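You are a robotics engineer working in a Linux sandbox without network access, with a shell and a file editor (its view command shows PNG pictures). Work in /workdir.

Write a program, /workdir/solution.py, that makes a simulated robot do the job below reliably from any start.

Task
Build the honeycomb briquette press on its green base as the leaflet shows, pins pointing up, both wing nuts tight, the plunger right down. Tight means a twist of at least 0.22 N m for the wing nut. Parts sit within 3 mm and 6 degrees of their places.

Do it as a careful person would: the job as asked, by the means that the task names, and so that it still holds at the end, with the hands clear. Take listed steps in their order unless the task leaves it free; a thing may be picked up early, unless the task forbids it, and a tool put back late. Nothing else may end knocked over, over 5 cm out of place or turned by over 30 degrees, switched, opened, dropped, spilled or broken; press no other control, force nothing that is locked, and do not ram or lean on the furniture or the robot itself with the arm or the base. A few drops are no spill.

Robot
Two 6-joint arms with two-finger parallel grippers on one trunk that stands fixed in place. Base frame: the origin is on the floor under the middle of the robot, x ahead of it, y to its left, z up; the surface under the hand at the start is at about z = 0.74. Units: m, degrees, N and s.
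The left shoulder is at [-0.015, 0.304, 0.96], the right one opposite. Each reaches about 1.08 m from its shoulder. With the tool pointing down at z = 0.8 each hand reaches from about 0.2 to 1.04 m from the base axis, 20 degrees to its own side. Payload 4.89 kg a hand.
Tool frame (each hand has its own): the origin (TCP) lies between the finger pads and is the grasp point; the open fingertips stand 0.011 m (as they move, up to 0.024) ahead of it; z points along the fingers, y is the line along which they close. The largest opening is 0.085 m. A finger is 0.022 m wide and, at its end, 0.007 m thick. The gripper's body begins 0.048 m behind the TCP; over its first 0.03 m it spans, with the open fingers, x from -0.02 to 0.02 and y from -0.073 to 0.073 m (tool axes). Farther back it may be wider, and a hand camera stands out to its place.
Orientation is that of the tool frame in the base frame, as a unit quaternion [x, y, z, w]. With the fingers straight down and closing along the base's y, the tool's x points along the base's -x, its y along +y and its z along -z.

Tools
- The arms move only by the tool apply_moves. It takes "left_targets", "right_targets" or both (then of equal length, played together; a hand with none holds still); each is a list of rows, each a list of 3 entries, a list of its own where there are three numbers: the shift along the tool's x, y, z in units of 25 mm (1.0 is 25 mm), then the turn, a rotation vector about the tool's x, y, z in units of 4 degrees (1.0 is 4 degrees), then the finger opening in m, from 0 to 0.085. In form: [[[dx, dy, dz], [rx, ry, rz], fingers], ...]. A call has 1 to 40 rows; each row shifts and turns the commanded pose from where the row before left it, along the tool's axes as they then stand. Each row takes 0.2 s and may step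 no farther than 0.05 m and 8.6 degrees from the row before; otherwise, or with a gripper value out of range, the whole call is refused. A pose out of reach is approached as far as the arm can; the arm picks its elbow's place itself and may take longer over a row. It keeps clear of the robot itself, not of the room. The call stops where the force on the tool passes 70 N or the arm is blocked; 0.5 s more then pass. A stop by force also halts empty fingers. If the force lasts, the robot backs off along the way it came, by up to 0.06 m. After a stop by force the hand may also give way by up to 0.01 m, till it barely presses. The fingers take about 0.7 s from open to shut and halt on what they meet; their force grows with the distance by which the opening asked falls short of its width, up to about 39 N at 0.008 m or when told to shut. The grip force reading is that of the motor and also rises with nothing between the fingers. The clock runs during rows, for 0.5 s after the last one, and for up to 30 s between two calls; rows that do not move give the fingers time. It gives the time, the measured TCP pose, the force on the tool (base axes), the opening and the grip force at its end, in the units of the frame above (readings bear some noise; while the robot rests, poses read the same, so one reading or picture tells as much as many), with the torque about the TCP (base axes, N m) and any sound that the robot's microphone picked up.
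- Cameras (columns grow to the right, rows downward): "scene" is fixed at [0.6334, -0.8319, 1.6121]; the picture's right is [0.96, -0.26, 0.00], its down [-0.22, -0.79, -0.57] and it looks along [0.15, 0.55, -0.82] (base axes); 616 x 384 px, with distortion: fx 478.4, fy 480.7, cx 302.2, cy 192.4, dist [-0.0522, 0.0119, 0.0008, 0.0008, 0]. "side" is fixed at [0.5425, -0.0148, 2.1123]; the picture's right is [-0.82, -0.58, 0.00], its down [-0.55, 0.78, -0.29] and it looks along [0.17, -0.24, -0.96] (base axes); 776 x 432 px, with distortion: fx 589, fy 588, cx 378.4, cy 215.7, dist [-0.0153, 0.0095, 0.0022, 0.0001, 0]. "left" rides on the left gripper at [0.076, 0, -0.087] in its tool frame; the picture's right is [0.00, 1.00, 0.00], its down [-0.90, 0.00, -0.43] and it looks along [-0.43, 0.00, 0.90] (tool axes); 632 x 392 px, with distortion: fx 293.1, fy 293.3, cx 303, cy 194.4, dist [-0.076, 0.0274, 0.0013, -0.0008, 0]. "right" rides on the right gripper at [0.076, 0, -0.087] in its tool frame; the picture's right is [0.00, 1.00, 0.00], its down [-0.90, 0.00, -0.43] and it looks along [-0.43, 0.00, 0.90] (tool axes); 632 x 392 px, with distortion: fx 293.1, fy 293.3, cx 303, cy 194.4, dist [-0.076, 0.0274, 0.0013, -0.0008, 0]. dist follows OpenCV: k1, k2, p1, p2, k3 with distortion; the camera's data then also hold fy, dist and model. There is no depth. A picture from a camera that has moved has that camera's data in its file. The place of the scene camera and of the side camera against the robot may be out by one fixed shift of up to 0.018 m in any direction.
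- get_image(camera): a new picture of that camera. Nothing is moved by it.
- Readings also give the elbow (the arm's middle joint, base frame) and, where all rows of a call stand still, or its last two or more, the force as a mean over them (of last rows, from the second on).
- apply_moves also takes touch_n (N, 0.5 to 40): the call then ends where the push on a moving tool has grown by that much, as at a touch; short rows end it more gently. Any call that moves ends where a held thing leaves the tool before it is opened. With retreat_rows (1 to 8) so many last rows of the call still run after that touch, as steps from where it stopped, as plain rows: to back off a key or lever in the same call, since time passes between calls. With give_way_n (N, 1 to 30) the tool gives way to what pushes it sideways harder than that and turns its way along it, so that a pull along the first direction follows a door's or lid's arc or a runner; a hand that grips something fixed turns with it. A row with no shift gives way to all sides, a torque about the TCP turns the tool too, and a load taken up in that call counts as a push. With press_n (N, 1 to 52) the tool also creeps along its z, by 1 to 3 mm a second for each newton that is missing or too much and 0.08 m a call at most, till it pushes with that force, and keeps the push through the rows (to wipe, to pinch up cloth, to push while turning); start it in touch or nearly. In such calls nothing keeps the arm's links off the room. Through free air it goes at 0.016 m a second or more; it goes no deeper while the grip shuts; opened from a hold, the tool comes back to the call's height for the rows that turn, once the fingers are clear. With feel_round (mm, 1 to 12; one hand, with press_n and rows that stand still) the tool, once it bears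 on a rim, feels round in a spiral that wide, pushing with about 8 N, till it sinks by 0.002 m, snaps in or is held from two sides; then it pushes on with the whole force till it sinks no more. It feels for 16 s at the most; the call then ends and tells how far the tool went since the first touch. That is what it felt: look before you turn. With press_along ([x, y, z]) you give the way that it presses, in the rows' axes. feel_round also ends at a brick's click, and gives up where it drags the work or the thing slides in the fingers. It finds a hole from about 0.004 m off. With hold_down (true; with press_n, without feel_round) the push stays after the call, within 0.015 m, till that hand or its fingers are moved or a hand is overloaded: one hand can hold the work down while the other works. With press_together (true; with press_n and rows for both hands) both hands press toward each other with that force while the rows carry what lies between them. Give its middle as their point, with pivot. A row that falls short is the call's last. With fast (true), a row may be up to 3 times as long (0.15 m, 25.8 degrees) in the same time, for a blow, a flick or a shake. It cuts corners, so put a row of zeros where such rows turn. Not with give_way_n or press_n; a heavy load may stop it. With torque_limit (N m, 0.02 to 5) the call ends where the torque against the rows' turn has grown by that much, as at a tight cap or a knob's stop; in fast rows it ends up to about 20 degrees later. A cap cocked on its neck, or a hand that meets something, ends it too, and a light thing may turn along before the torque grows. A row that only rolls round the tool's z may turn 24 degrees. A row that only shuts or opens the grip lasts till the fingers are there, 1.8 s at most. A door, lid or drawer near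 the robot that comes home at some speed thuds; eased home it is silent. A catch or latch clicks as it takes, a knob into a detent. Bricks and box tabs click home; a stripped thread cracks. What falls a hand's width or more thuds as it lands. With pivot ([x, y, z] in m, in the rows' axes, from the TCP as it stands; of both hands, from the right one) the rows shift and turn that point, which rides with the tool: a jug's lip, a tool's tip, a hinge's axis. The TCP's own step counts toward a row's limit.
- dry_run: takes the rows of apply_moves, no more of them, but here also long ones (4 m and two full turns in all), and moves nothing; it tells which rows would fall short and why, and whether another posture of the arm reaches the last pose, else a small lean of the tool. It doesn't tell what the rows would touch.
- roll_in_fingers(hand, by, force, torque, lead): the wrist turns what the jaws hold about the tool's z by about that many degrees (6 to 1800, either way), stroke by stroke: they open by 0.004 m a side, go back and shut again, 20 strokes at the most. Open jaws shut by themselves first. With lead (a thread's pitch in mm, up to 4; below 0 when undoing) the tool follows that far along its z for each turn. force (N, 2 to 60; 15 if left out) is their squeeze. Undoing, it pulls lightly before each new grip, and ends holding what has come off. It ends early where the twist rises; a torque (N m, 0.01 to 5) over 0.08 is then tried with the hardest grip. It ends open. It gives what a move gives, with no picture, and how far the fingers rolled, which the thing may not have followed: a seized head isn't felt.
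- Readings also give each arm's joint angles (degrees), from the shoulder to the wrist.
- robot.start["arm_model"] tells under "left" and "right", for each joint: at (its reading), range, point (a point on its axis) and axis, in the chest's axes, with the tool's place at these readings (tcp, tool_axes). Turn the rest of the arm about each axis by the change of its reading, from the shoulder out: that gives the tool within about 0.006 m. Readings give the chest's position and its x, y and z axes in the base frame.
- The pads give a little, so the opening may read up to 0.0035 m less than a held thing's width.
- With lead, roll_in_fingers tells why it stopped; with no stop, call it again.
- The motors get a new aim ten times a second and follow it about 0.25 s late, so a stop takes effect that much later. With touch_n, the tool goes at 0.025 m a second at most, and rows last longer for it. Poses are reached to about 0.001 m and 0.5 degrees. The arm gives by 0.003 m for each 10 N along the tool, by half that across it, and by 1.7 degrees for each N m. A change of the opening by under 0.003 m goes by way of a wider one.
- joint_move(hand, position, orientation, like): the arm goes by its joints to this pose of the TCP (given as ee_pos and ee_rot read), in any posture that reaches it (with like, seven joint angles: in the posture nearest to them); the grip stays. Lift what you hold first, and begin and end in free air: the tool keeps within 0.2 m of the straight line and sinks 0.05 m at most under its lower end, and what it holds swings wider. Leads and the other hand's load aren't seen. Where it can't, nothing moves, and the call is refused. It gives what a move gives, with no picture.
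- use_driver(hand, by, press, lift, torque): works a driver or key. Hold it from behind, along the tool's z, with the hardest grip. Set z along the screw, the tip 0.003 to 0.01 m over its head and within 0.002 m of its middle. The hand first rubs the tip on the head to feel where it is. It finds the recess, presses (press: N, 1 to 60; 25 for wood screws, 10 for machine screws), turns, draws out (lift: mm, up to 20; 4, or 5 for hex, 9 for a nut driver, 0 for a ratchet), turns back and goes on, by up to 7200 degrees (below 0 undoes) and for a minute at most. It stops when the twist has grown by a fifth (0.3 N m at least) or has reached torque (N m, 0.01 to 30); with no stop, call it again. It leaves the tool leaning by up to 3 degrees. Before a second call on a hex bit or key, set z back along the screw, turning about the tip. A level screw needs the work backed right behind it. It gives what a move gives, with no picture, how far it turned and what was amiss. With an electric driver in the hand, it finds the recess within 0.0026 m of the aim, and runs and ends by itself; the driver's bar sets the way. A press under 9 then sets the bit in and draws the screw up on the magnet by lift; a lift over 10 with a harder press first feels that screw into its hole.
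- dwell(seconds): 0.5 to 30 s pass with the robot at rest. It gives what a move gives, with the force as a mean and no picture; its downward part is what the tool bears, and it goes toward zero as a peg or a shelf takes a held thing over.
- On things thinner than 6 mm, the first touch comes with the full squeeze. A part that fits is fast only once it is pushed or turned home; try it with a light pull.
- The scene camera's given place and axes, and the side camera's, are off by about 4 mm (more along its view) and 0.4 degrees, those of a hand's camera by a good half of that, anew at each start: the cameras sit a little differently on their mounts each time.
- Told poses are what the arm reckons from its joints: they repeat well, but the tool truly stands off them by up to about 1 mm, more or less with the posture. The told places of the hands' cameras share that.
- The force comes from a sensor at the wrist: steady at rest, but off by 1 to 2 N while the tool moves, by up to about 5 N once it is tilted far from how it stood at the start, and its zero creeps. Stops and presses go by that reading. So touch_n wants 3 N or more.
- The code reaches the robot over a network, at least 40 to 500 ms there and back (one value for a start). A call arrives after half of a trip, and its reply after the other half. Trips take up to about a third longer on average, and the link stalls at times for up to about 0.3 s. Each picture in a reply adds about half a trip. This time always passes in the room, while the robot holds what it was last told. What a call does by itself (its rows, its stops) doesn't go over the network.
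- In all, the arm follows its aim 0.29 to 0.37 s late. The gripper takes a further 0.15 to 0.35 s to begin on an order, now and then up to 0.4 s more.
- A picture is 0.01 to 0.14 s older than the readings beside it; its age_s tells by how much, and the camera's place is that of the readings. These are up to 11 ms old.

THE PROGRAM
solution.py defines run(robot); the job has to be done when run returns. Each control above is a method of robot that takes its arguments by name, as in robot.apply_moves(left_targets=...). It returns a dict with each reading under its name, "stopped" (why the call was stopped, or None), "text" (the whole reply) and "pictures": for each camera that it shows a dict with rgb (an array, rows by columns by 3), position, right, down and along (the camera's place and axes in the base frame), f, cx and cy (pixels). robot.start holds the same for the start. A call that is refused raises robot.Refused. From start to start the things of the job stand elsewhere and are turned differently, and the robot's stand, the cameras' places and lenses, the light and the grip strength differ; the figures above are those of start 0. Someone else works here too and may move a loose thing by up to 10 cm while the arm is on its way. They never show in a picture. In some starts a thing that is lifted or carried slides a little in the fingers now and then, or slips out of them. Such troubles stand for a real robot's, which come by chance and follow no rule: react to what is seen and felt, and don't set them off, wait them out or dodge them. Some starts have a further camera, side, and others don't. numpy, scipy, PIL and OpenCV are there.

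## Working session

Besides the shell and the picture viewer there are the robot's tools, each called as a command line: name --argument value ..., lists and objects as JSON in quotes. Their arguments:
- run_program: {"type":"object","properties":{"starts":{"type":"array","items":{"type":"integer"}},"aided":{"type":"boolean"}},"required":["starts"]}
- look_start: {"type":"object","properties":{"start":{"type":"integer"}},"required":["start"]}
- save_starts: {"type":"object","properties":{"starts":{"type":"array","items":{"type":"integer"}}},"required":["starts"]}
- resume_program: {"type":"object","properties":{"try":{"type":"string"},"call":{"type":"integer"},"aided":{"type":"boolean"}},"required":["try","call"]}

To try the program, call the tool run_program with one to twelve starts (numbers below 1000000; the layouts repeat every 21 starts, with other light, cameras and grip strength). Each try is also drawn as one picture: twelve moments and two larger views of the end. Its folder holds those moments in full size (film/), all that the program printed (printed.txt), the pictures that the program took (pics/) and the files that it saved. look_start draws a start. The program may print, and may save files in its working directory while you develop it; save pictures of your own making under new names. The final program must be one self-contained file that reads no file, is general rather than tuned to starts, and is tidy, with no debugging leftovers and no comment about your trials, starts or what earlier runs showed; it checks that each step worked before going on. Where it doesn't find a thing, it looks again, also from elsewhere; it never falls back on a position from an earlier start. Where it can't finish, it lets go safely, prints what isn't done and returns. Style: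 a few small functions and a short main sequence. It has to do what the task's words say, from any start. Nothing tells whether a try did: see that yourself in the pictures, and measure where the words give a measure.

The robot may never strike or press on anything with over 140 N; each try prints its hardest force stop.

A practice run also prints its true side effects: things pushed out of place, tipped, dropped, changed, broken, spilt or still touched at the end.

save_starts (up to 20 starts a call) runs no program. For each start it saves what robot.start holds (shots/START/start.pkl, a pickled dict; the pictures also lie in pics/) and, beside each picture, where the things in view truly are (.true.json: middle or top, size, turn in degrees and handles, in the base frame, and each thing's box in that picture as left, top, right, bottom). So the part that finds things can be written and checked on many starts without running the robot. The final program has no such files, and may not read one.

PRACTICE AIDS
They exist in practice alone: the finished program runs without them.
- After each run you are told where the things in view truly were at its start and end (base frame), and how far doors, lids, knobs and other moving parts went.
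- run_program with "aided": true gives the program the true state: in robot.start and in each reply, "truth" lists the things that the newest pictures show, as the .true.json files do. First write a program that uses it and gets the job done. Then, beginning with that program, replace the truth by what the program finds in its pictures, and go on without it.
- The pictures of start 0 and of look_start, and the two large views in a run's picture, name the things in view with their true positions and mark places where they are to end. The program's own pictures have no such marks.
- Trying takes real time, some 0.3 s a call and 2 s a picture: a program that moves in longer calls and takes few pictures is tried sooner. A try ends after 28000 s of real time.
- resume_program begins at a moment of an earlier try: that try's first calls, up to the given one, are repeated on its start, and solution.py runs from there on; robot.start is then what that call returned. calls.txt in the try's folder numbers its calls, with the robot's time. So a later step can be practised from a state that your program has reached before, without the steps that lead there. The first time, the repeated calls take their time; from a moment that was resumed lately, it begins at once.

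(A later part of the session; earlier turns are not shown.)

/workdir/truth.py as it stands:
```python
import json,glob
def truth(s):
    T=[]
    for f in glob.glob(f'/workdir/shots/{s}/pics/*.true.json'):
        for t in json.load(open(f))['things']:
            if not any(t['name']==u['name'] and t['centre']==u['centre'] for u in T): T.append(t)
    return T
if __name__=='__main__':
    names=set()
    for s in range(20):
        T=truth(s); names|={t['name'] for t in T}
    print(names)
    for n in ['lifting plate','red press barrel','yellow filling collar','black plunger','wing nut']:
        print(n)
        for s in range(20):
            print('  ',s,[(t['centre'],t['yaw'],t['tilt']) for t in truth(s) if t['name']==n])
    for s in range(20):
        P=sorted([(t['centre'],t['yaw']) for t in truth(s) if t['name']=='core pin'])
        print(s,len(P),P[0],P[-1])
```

View /workdir/runs/014_start1/film.png

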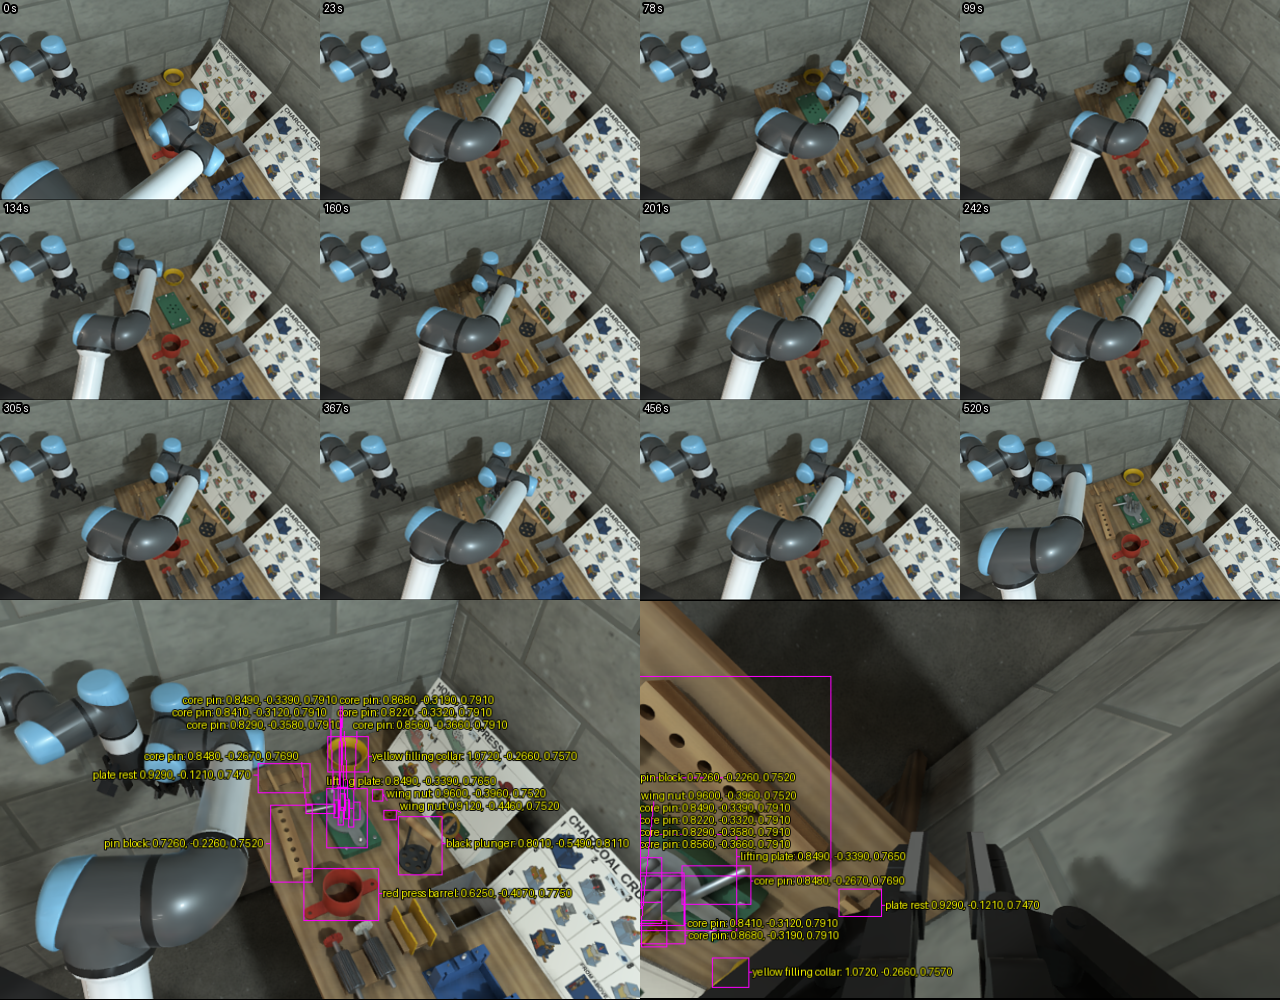

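```bash
cd /workdir && ls && wc -l src/*.py && cat src/a_geom.py src/b_parts.py src/c_vision.py
```

```text
__pycache__
base0.npy
cal0.npy
dev_tail.py
lay.pkl
lay.py
lib0.py
m1.py
m2.py
m3.py
m4.py
m5.py
mk.sh
mont.py
o1.txt
o2.txt
off.py
pics
runs
shots
show.py
solution.py
src
src_v1
start0
t1.py
t2.py
t3.py
t4.py
truth.py
v
vis0.py
x1.py
x2.py
x3.py
zoom.py
   77 src/a_geom.py
  101 src/b_parts.py
  201 src/c_vision.py
  112 src/d_hand.py
  348 src/e_job.py
  839 total
"""Builds the honeycomb briquette press with the right arm and its hand camera.

Every part has a wire model. It is found by colour, matched by its edges, looked at
again just before it is gripped, measured in the hand, set down by touch and checked.
Poses are 4 x 4 matrices in the robot's base frame; lengths are in m, angles in degrees.
"""
from dataclasses import dataclass, field

import cv2
import numpy as np
from scipy.ndimage import maximum_filter
from scipy.spatial.transform import Rotation


class Trouble(Exception):
    """A step did not work."""


# ---------------------------------------------------------------- geometry

def pose(x=0.0, y=0.0, z=0.0, yaw=0.0):
    return twist([x, y, z, 0, 0, yaw])


def twist(values):
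    """The pose made of a shift and a rotation vector."""
    result = np.eye(4)
    result[:3, :3] = Rotation.from_rotvec(np.radians(values[3:])).as_matrix()
    result[:3, 3] = values[:3]
    return result


def untwist(frame):
    return np.r_[frame[:3, 3], np.degrees(Rotation.from_matrix(frame[:3, :3]).as_rotvec())]


def inverse(frame):
    return np.linalg.inv(frame)


def apply(frame, points):
    return np.asarray(points) @ frame[:3, :3].T + frame[:3, 3]


def raised(frame, height):
    return pose(z=height) @ frame


def heading(vector):
    return np.degrees(np.arctan2(vector[1], vector[0]))


def yaw_of(frame):
    return heading(frame[:3, 0])


def tilt_of(frame):
    return np.degrees(np.arccos(np.clip(frame[2, 2], -1, 1)))


def wrap(angle, period=360):
    return (angle + period / 2) % period - period / 2


def unit(vectors):
    return vectors / (np.linalg.norm(vectors, axis=-1, keepdims=True) + 1e-12)


def polar(radius, angle, z=0.0):
    angle = np.radians(angle)
    return np.stack(np.broadcast_arrays(radius * np.cos(angle), radius * np.sin(angle), z), -1)


def apart(first, second):
    """Level distance between two poses."""
    return np.linalg.norm(first[:2, 3] - second[:2, 3])


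# ---------------------------------------------------------------- the parts

def arc(centre, radius, count, start=0, end=360):
    """Edge points with their directions, six numbers each."""
    angles = start + (np.arange(count) + 0.5) * (end - start) / count
    return np.c_[centre + polar(radius, angles), polar(1, angles + 90)]


def line(start, end, count):
    start, end = np.array(start, float), np.array(end, float)
    share = (np.arange(count)[:, None] + 0.5) / count
    return np.c_[start + share * (end - start), np.tile(unit(end - start), (count, 1))]


def both_ends(*edges):
    """The edges together with their copy half a turn round."""
    edges = np.vstack(edges)
    return np.vstack([edges, edges * [-1, -1, 1, -1, -1, 1]])


def honeycomb(radius, z):
    return np.vstack([arc(hole + [0, 0, z], radius, 12) for hole in HOLES])


def ears(z, hole):
    return both_ends(arc([STUD, 0, z], hole, 14), arc([0.087, 0, z], 0.016, 10, -90, 90),
                     *[line([0.054, y, z], [0.087, y, z], 6) for y in (-0.016, 0.016)])


def wings():
    corners = [(0.0055, 0.011), (0.0111, 0.0237), (0.0177, 0.0237), (0.0188, 0.0135)]
    return both_ends(*[line([a[0], y, a[1]], [b[0], y, b[1]], 3)
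                       for a, b in zip(corners, corners[1:]) for y in (-0.0019, 0.0019)],
                     *[line([x, -0.0015, z], [x, 0.0015, z], 3) for x, z in corners[1:]])


@dataclass
class Part:
    """A part's shape about the middle of its foot, and its colour."""
    name: str
    edges: np.ndarray
    period: float                               # it looks the same after this turn; 0 if round
    colour: tuple = ()                          # ranges of log(R/G) and log(G/B)
    patch: tuple = ()                           # radii with and without that colour, and their height
    rods: list = field(default_factory=list)    # round bodies: both ends, the radius at each
    rest: float = 0.0                           # height of the foot above the table, as laid out

    def outline(self, eye):
        """The edges that can be seen from eye, the flanks of the round bodies among them."""
        edges = [self.edges]
        for start, end, first, last in self.rods:
            start, end = np.array(start), np.array(end)
            axis = unit(end - start)
            toward = eye - start - (eye - start) @ axis * axis
            sine = min(first / (np.linalg.norm(toward) + 1e-9), 1.0)
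            for side in (-1, 1):
                out = unit(toward) * sine + side * np.cross(axis, unit(toward)) * np.sqrt(1 - sine ** 2)
                edges.append(line(start + first * out, end + last * out, 2 + int((end - start) @ axis / 0.006)))
        edges = np.vstack(edges)
        rays = edges[:, None, :3] + unit(eye - edges[:, None, :3]) * np.arange(0.003, 0.16, 0.004)[:, None]
        for start, end, first, last in self.rods:
            span = np.subtract(end, start)
            share = (rays - start) @ span / (span @ span)
            off = np.linalg.norm(rays - start - share[..., None] * span, axis=-1)
            seen = ~((share > 0) & (share < 1) & (off < 0.93 * (first + share * (last - first)))).any(1)
            edges, rays = edges[seen], rays[seen]
        return edges

    def surface(self):
        """Points all over the part."""
        edges = np.vstack([self.outline(eye) for eye in np.eye(3) + 0.2])
        return np.vstack([edges[:, :3] + along * edges[:, 3:] for along in (-0.004, 0, 0.004)])


STUD = 0.088                                    # the studs' distance from the middle of the base
HOLES = np.vstack([[0, 0, 0], polar(0.028, np.arange(0, 360, 60))])
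BASE_HEIGHT = 0.022
RACK_PITCH = 0.032
GREY = ((-0.3, 0.07), (-0.25, 0.08))
YELLOW = ((-0.05, 0.5), (0.6, 4))

BASE = Part("base", np.vstack([honeycomb(0.0065, 0), both_ends(
    line([-0.1, 0.057, 0], [0.1, 0.057, 0], 16), line([0.107, -0.05, 0], [0.107, 0.05, 0], 8))]),
    180, ((-2, -0.25), (0, 0.5)), (0.045, 0.125, 0), rest=BASE_HEIGHT)
PLATE = Part("lifting plate", np.vstack([honeycomb(0.007, 0.006), ears(0.006, 0.005), both_ends(
    arc([0, 0, 0.006], 0.052, 20, 22, 158))]), 180, GREY, (0.043, 0.064, 0.006), rest=0.014)
PIN = Part("pin", arc([0, 0, 0.086], 0.003, 14), 0, rest=0.006,
           rods=[([0, 0, 0.02], [0, 0, 0.074], 0.006, 0.006), ([0, 0, 0.074], [0, 0, 0.086], 0.006, 0.003)])
BARREL = Part("barrel", np.vstack([arc([0, 0, 0.07], 0.048, 40), arc([0, 0, 0.07], 0.045, 40), ears(0.005, 0.0048)]),
              180, ((0.35, 3), (-0.3, 0.6)), (0.04, 0.075, 0.06), [([0, 0, 0.005], [0, 0, 0.069], 0.048, 0.048)])
NUT = Part("wing nut", np.vstack([wings(), both_ends(
    arc([0, 0, 0.011], 0.0043, 8, 0, 180), arc([0, 0, 0.011], 0.009, 8, 25, 155), arc([0, 0, 0], 0.009, 12, 20, 160))]),
    180, YELLOW, (0.006, 0.028, 0.009), [([0, 0, 0], [0, 0, 0.011], 0.009, 0.009)])
COLLAR = Part("collar", np.vstack([arc([0, 0, 0.034], 0.062, 60), arc([0, 0, 0.012], 0.045, 30)]),
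              0, YELLOW, (0.055, 0.078, 0.026))
PLUNGER = Part("plunger", np.vstack([honeycomb(0.0072, 0.006), arc([0, 0, 0.006], 0.044, 36)]),
               180, GREY, (0.039, 0.056, 0.006),
               [([0, -0.05, 0.132], [0, 0.05, 0.132], 0.011, 0.011)]
               + [([0, y, 0.006], [0, y, 0.122], 0.003, 0.003) for y in (-0.037, 0.037)])


# ---------------------------------------------------------------- seeing

def sample(image, pixels, method=cv2.INTER_LINEAR):
    """The image at a two-dimensional array of pixel places; zero outside."""
    return cv2.remap(image, pixels.astype(np.float32), None, method)


class View:
    """A picture with its camera. mount corrects the told place of the camera."""

    def __init__(self, picture, mount=np.eye(4)):
        self.told = np.eye(4)
        self.told[:3] = np.array([picture[key] for key in ("right", "down", "along", "position")]).T
        self.mount = mount
        self.focal = np.array([picture["f"], picture.get("fy", picture["f"])])
        self.middle = np.array([picture["cx"], picture["cy"]])
        self.lens = picture.get("dist", [0] * 5)
        rgb = picture["rgb"].astype(np.float32)
        self.light = cv2.GaussianBlur((rgb / 255) ** 2, (0, 0), 0.7)
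        logs = np.log(cv2.GaussianBlur(rgb, (0, 0), 0.9) + 4)
        self.tint = -np.diff(logs, axis=2)
        across, down = (cv2.Sobel(logs, cv2.CV_32F, *order, scale=1 / 8) for order in ((1, 0), (0, 1)))
        doubled = np.dstack([(across ** 2 - down ** 2).sum(2), (2 * across * down).sum(2)])
        self.grain = cv2.GaussianBlur(doubled / ((across ** 2 + down ** 2).sum(2)[..., None] + 0.003), (0, 0), 0.8)
        self.free = np.pad(np.ones(np.subtract(rgb.shape[:2], 8), np.float32), 4)

    @property
    def camera(self):
        return self.told @ self.mount

    def project(self, points, camera=None):
        local = apply(inverse(self.camera if camera is None else camera), points)
        x, y = np.moveaxis(np.clip(local[..., :2] / np.maximum(local[..., 2:], 1e-3), -2, 2), -1, 0)
        k1, k2, p1, p2 = self.lens[:4]
        square = x * x + y * y
        gain = 1 + k1 * square + k2 * square ** 2 + 2 * p1 * y + 2 * p2 * x
        return np.stack([x * gain + p2 * square, y * gain + p1 * square], -1) * self.focal + self.middle

    def hide(self, corners):
        """Leaves out what a convex body covers."""
        cv2.fillConvexPoly(self.free, cv2.convexHull(self.project(corners).round().astype(np.int32)), 0)
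        self.grain *= self.free[..., None]

    def matches(self, colour):
        """How well each pixel has the colour, from 0 to 1."""
        low, high = np.array(colour, np.float32).T
        return np.clip(np.minimum(self.tint - low, high - self.tint).min(2) / 0.08 + 0.5, 0, 1) * self.free

    def outline(self, part, place):
        """The part's edges in sight: their points on the part, their pixels and their normals there."""
        edges = part.outline(apply(inverse(place), self.camera[:3, 3]))
        pixels = self.project(apply(place, edges[:, :3]))
        along = unit(self.project(apply(place, edges[:, :3] + 1e-4 * edges[:, 3:])) - pixels)
        seen = sample(self.free, pixels[None])[0] > 0.99
        return edges[seen, :3], pixels[seen], along[seen, ::-1] * [1, -1]

    def nearest_edges(self, pixels, normals, reach):
        """The picture's edges next to these pixels, along the normals, and a weight for each."""
        steps = np.arange(-reach - 1, reach + 1.01, 0.25)
        profile = sample(self.light, pixels[:, None] + steps[:, None] * normals[:, None], cv2.INTER_CUBIC)
        slope = np.linalg.norm((profile[:, 4:] - profile[:, :-4]) / (profile.mean(1, keepdims=True) + 0.004), axis=2)
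        before, here, after, steps = slope[:, :-2], slope[:, 1:-1], slope[:, 2:], steps[3:-3]
        peaks = np.sqrt(here) * (here >= before) * (here > after) * np.exp(-0.5 * (steps / reach) ** 2)
        best = np.arange(len(pixels)), peaks.argmax(1)
        fine = (before - after)[best] / np.minimum((before - 2 * here + after)[best], -1e-6) / 8
        weight = np.clip(here[best] / 0.25, 0, 1) ** 2 * (peaks[best] > 0)
        return pixels + normals * (steps[best[1]] + np.clip(fine, -0.25, 0.25))[:, None], weight


def agreement(views, part, place, shifts=np.zeros((1, 2))):
    """How well the pictures show the part's edges, from -1 to 1, for each level shift of place."""
    total, count = np.zeros(len(shifts)), 0
    for view in views:
        points, pixels, normals = view.outline(part, place)
        if len(points):
            flow = [view.project(apply(place, points) + step) - pixels for step in 0.001 * np.eye(3)[:2]]
            grain = sample(view.grain, pixels + np.tensordot(shifts / 0.001, flow, 1))
            doubled = np.c_[normals[:, 0] ** 2 - normals[:, 1] ** 2, 2 * normals.prod(1)]
            total += grain.reshape(len(shifts), -1) @ doubled.ravel()
            count += len(points)
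    return total / max(count, len(part.edges) * (0.3 + 0.2 * len(views)))


def square_grid(reach, step):
    steps = np.arange(-round(reach / step), round(reach / step) + 1) * step
    return np.stack(np.meshgrid(steps, steps), -1)


def search(views, part, place, reach, swing):
    """The best match within reach of place and within swing of its yaw."""
    shifts = square_grid(reach, 0.0015).reshape(-1, 2)
    step = min(0.2 / np.linalg.norm(part.edges[:, :2], axis=1).max(), 10)
    turns = np.linspace(-swing, swing, 2 * int(swing / step + 0.5) + 1) if part.period else [0]
    scores = np.array([agreement(views, part, place @ pose(yaw=turn), shifts) for turn in turns])
    turn, shift = np.unravel_index(scores.argmax(), scores.shape)
    return pose(*shifts[shift]) @ place @ pose(yaw=turns[turn])


ON_TABLE = [0.01, 0.01, 0, 0, 0, 5]


def fit(views, part, place, play=ON_TABLE, frame=None, mount_play=[0] * 6, reaches=(4, 2.5, 1.5, 1.5)):
    """Draws the part onto the pictures' edges. play is how far it may be off along and about
    the axes of frame; with mount_play, the camera's mount is corrected along with it."""
    frame = place if frame is None else frame
    scale, mount = np.r_[play, mount_play], views[0].mount
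    basis = np.diag(scale)[scale > 0]
    state = np.zeros(len(basis))

    def unpack(state):
        change = state @ basis
        return frame @ twist(change[:6]) @ inverse(frame) @ place, mount @ twist(change[6:])

    def misses(state, found):
        where, mounted = unpack(state)
        return np.concatenate([((view.project(apply(where, points), view.told @ mounted) - edges) * normals).sum(1)
                               for view, points, normals, edges, _ in found])

    for reach in reaches:
        outlines = [(view, *view.outline(part, unpack(state)[0])) for view in views]
        found = [(view, points, normals, *view.nearest_edges(pixels, normals, reach))
                 for view, points, pixels, normals in outlines if len(points)]
        if not found:
            break
        miss = misses(state, found)
        slopes = np.array([(misses(state + 0.01 * e, found) - miss) / 0.01 for e in np.eye(len(state))]).T
        step = 0 * state
        for _ in range(8):
            weight = np.concatenate([item[-1] for item in found]) / (1 + ((miss + slopes @ step) * 4 / reach) ** 2)
            step = -np.linalg.solve(slopes.T * weight @ slopes + np.eye(len(state)), slopes.T * weight @ miss + state)
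        state = state + step
        for view in views:
            view.mount = unpack(state)[1]
    return unpack(state)[0]


def colour_map(views, part, place, reach):
    """Cells around place and how much the pictures have a patch of the part's colour and size there."""
    inner, outer, height = part.patch
    cells = square_grid(reach + outer, 0.003) + place[:2, 3]
    points = np.dstack([cells, np.full(cells.shape[:2], place[2, 3] + height)])
    pixels = [view.project(points) for view in views]
    colour = sum(sample(view.matches(part.colour), at) for view, at in zip(views, pixels))
    colour /= sum(sample(view.free, at) for view, at in zip(views, pixels)) + 0.5
    radii = np.linalg.norm(square_grid(outer + 0.003, 0.003), axis=2)
    inside, outside = (abs(radii - radius) < 0.003 for radius in (inner, outer))
    scores = cv2.filter2D(colour, -1, inside / inside.sum() - outside / outside.sum())
    return cells, scores * (np.linalg.norm(cells - place[:2, 3], axis=2) <= reach)


def edge_map(views, part, place, reach):
    """The same for a round part without a colour of its own, by its edges alone."""
    shifts = square_grid(0.02, 0.002)
    scores = np.block([[agreement(views, part, pose(*tile) @ place, shifts.reshape(-1, 2)).reshape(shifts.shape[:2])
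                        for tile in row] for row in square_grid(reach, 0.042)])
    return square_grid((len(scores) - 1) * 0.001, 0.002) + place[:2, 3], scores


def find(views, part, place, reach, count=3):
    """Upright parts within reach of place, at its height: (score, pose), the best first."""
    cells, scores = (colour_map if part.colour else edge_map)(views, part, place, reach)
    tops = (scores == maximum_filter(scores, 9)) & (scores > 0.1)
    results = []
    for k in np.argsort(-scores[tops])[:count]:
        spot = pose(*cells[tops][k], place[2, 3])
        spot = fit(views, part, search(views, part, spot, 0.009 if part.colour else 0.002, part.period / 2))
        colour = colour_map(views, part, spot, 0.001)[1].max() if part.colour else scores[tops][k]
        results.append(((agreement(views, part, spot)[0] + colour) / 2, spot))
    results.sort(key=lambda result: -result[0])
    return [result for k, result in enumerate(results)
            if all(apart(result[1], other[1]) > 0.012 for other in results[:k])]


def find_rack(views, place, reach):
    """The row of pins that fits the pictures best: (score, poses from one end to the other)."""
    cells, scores = edge_map(views, PIN, place, reach)
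    rows, columns = np.indices(scores.shape)
    grid, scores, best = np.dstack([columns, rows]), np.clip(scores, 0, 0.4).astype(np.float32), (0, [])
    for yaw in np.arange(0, 180, 0.75):
        slots = polar(RACK_PITCH * np.arange(-3, 4), yaw)[:, :2]
        total = np.mean([sample(scores, grid + slot / 0.002) for slot in slots], axis=0)
        if total.max() > best[0]:
            middle = cells.reshape(-1, 2)[total.argmax()]
            best = total.max(), [pose(*(middle + slot), place[2, 3], yaw) for slot in slots]
    return best


def fingertip(opening):
    """How far the fingertips stand ahead of the TCP."""
    return np.sqrt(0.0575 ** 2 - (opening / 2 - 0.0057) ** 2) - 0.0335


def hide_fingers(view, tool, opening):
    tip = fingertip(opening) + 0.0005
    for side in (-1, 1):
        for sections in (((tip, 0.012, 0.009), (tip - 0.007, 0.012, 0.015), (tip - 0.042, 0.013, 0.016)),
                         ((tip - 0.04, 0.015, 0.016), (tip - 0.046, 0.02, 0.03), (-0.07, 0.02, 0.065))):
            view.hide(apply(tool, [[x, side * (opening / 2 + y), z] for z, half, thick in sections
                                   for x in (-half, half) for y in (0.0003, thick)]))
```

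```bash
cd /workdir && cat src/d_hand.py && cat mk.sh dev_tail.py off.py
```

```text
# ---------------------------------------------------------------- the hand

DOWN = np.diag([-1.0, 1, -1, 1])    # fingers down, closing along y, the camera on the -x side
SHOULDER = np.array([0.06, -0.42, 0.96])
SCATTER = np.array([0.0003] * 3 + [0.2] * 3)
REACH = 0.922
CLEAR = 0.895                       # height that clears everything on the table


def wrist_roll(tool):
    """The hand's yaw, counted from the middle of the wrist's range."""
    return wrap(heading(-tool[:3, 0]) - heading(tool[:3, 3] - SHOULDER) + 10)


def outreach(tool):
    """The way from the shoulder to the wrist."""
    return apply(tool, [0, 0, -0.242]) - [0, 0, 0.02] - SHOULDER


def spare_reach(tool):
    return REACH - np.linalg.norm(outreach(tool))


def within_reach(tool):
    return pose(*unit(outreach(tool)) * min(spare_reach(tool), 0)) @ tool


def room(tool, opening, points):
    """The gap between the hand and the nearest of these points."""
    tip, half = fingertip(opening), opening / 2
    left, right, wide, back, front = np.transpose([
        (-0.011, 0.011, half + 0.007, tip - 0.007, tip),
        (-0.012, 0.012, half + 0.013, tip - 0.042, tip - 0.007),
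        (-0.02, 0.02, half + 0.036, tip - 0.06, tip - 0.042),
        (-0.02, 0.02, half / 4 + 0.063, -0.085, tip - 0.06),
        (-0.045, 0.1, 0.045, -0.2, -0.085)])
    x, y, z = apply(inverse(tool), points).T[..., None]
    return np.max([left - x, x - right, abs(y) - wide, back - z, z - front], axis=0).min()


def between(start, goal, step):
    """Poses on the straight way to goal; the wrist rolls the way round that its range allows."""
    turn = wrist_roll(goal) - wrist_roll(start)
    turn += wrap(heading(-goal[:3, 0]) - heading(-start[:3, 0]) - turn)
    lean = untwist(inverse(start) @ pose(yaw=-turn) @ goal)[3:]
    way = goal[:3, 3] - start[:3, 3]
    count = int(np.ceil(max(np.linalg.norm(way) / step, (abs(turn) + np.linalg.norm(lean)) / 8, 1)))
    path = []
    for share in np.arange(1, count + 1) / count:
        path.append(pose(yaw=share * turn) @ start @ twist(np.r_[0, 0, 0, share * lean]))
        path[-1][:3, 3] = start[:3, 3] + share * way
    return path


class Hand:
    """The right arm with its fingers and camera."""

    def __init__(self, robot):
        self.robot, self.mount, self.opening = robot, np.eye(4), 0.085
        self.note(robot.start)
        self.aim = self.tool

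    def note(self, reply):
        """Takes in a reply's readings; tells whether the call ran to its end."""
        self.tool = pose(*reply["right_ee_pos"])
        self.tool[:3, :3] = Rotation.from_quat(reply["right_ee_rot"]).as_matrix()
        self.width = reply["right_gripper_width"]
        self.force, self.torque = np.array(reply["right_force"]), np.array(reply["right_ft_torque"])
        return not reply.get("stopped")

    def follow(self, path, loaded=False, **options):
        """Goes through the poses, a row each. In free air, the aim takes up any miss beyond the arm's scatter."""
        steps = [untwist(inverse(a) @ b) for a, b in zip([self.aim] + path, path)]
        rows = [[list(step[:3] / 0.025), list(step[3:] / 4), self.opening] for step in steps]
        done = all(self.note(self.robot.apply_moves(right_targets=rows[k:k + 40], **options))
                   for k in range(0, len(rows), 40))
        miss = untwist(inverse(path[-1]) @ self.tool) * (not loaded)
        self.aim = path[-1] @ twist(miss - np.clip(miss, -SCATTER, SCATTER)) if done else self.tool
        return done

    def move(self, *goals, step=0.03, **options):
        path = [self.aim]
        for goal in goals:
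            path += between(path[-1], goal, step)
        return self.follow([within_reach(place) for place in path[1:] + path[-1:]], **options)

    def rise(self, height, **options):
        return self.move(raised(self.aim, height), **options)

    def travel(self, goal, hang=0.035):
        """Up, across and down to goal, with room for what hangs that far below the TCP."""
        height = max(CLEAR + hang, goal[2, 3]) if apart(goal, self.tool) > 0.02 else goal[2, 3]
        ends = [raised(place, max(height - place[2, 3], 0)) for place in (self.tool, goal)]
        if not self.move(*ends, goal) or apart(goal, self.tool) > 0.005:
            raise Trouble("the hand did not get to its goal")

    def settle(self, goal):
        """Ends right on goal. The last steps are downward ones, as tiny corrections alone are not followed."""
        if not all(self.move(raised(goal, height)) for height in (0.008, 0.004, 0)):
            raise Trouble("the hand was stopped")

    def fingers(self, opening):
        self.opening = opening
        self.follow([self.aim] * 2, loaded=True)

    def look(self):
        reply = self.robot.get_image(camera="right")
        view = View(reply["pictures"]["right"], self.mount)
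        hide_fingers(view, self.tool, self.width)
        return view

#!/bin/bash
# mk.sh [extra files] : development build
cd /workdir; cat src/*.py "$@" dev_tail.py > solution.py; python3 -m py_compile solution.py


# ---- development wrapper
import pickle, traceback, os
np.set_printoptions(precision=4, suppress=True, linewidth=200)
_LOG = []
def log(*a):
    _LOG.append(' '.join(str(x) for x in a))
def mm(T):
    d = untwist(T); return '[%.1f %.1f %.1f | %.1f %.1f %.1f]' % (*(d[:3] * 1e3), *d[3:])
class _Spy:
    def __init__(s, r): s.r = r; s.start = r.start; s.n = 0; s.last = r.start
    def __getattr__(s, name):
        f = getattr(s.r, name)
        def g(**k):
            s.n += 1
            out = f(**k)
            if name == 'get_image':
                pic = out['pictures'][k['camera']]; L = s.last
                pickle.dump(dict(pic=pic, p=L['right_ee_pos'], q=L['right_ee_rot'], w=L['right_gripper_width'], mount=_H[0].mount if _H else None), open('p%03d.pkl' % s.n, 'wb'))
                log('  #%d picture' % s.n)
            elif name == 'dry_run': log('  #%d dry' % s.n, out['text'][:200])
            else:
                s.last = out
                o = {a: b for a, b in k.items() if a != 'right_targets'}
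                extra = [l for l in out['text'].split('\n') if not l.startswith(('left', 'right', 'chest', 'time'))]
                log('  #%d' % s.n, name[:5], len(k.get('right_targets', [])), o or '', 't%.1f' % out['time'], out['right_ee_pos'], 'F', out['right_force'], 'T', out['right_ft_torque'], 'w', out['right_gripper_width'], out['right_gripper_force'], 'q6', out['right_joint angles'][-1], ' '.join(extra).replace('the force on the tool changed by as much as was asked; the commanded pose now lies on the row\'s line, as far along as the tool got', 'TOUCH')[:400])
            return out
        return g
_H = []
_init = Hand.__init__
def _init2(self, robot): _init(self, robot); _H.append(self)
Hand.__init__ = _init2
_run = run
def run(robot):
    try: _run(_Spy(robot))
    except Exception:
        log(traceback.format_exc()); print(traceback.format_exc()[-600:])
    finally: open('log.txt', 'w').write('\n'.join(_LOG) + '\n')
import pickle,time,glob
for f in sorted(glob.glob('/workdir/src/[a-c]_*.py')): exec(compile(open(f).read(),f,'exec'))
from truth import truth
np.set_printoptions(precision=4,suppress=True,linewidth=170)
def load(f,mount=np.eye(4),opening=0.085):
    d=pickle.load(open(f,'rb')); v=View(d['pic'],mount); v.rgb=d['pic']['rgb']
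    T=np.eye(4); T[:3,:3]=Rotation.from_quat(d['q']).as_matrix(); T[:3,3]=d['p']; v.tool=T
    hide_fingers(v,T,d.get('w',opening)); return v
def draw(v,items,z=3,crop=True,pad=15):
    im=cv2.resize(v.rgb[:,:,::-1],None,fx=z,fy=z,interpolation=cv2.INTER_CUBIC); im=(255*(im/255.)**0.7).astype(np.uint8)
    im[...,0]=np.where(cv2.resize(v.free,None,fx=z,fy=z)<0.5,np.minimum(im[...,0].astype(int)+60,255),im[...,0])
    U=np.vstack([v.outline(p,T)[1] for p,T in items]+[np.zeros((0,2))]); U=(U+0.5)*z-0.5
    for u in U: cv2.circle(im,(int(round(u[0])),int(round(u[1]))),1+z//6,(255,0,255),-1)
    if not crop or not len(U): return im
    lo=np.maximum(U.min(0)-pad*z,0).astype(int); hi=(U.max(0)+pad*z).astype(int); return im[lo[1]:hi[1],lo[0]:hi[0]]
def tile(ims,out,cols=3,w=620,h=None):
    h=h or w; M=np.zeros(((len(ims)+cols-1)//cols*h,cols*w,3),np.uint8)
    for k,im in enumerate(ims):
        s=min(w/im.shape[1],h/im.shape[0]); im=cv2.resize(im,None,fx=s,fy=s,interpolation=cv2.INTER_AREA)[:h,:w]
        r,c=divmod(k,cols); M[r*h:r*h+im.shape[0],c*w:c*w+im.shape[1]]=im
    cv2.imwrite(out,M)
```

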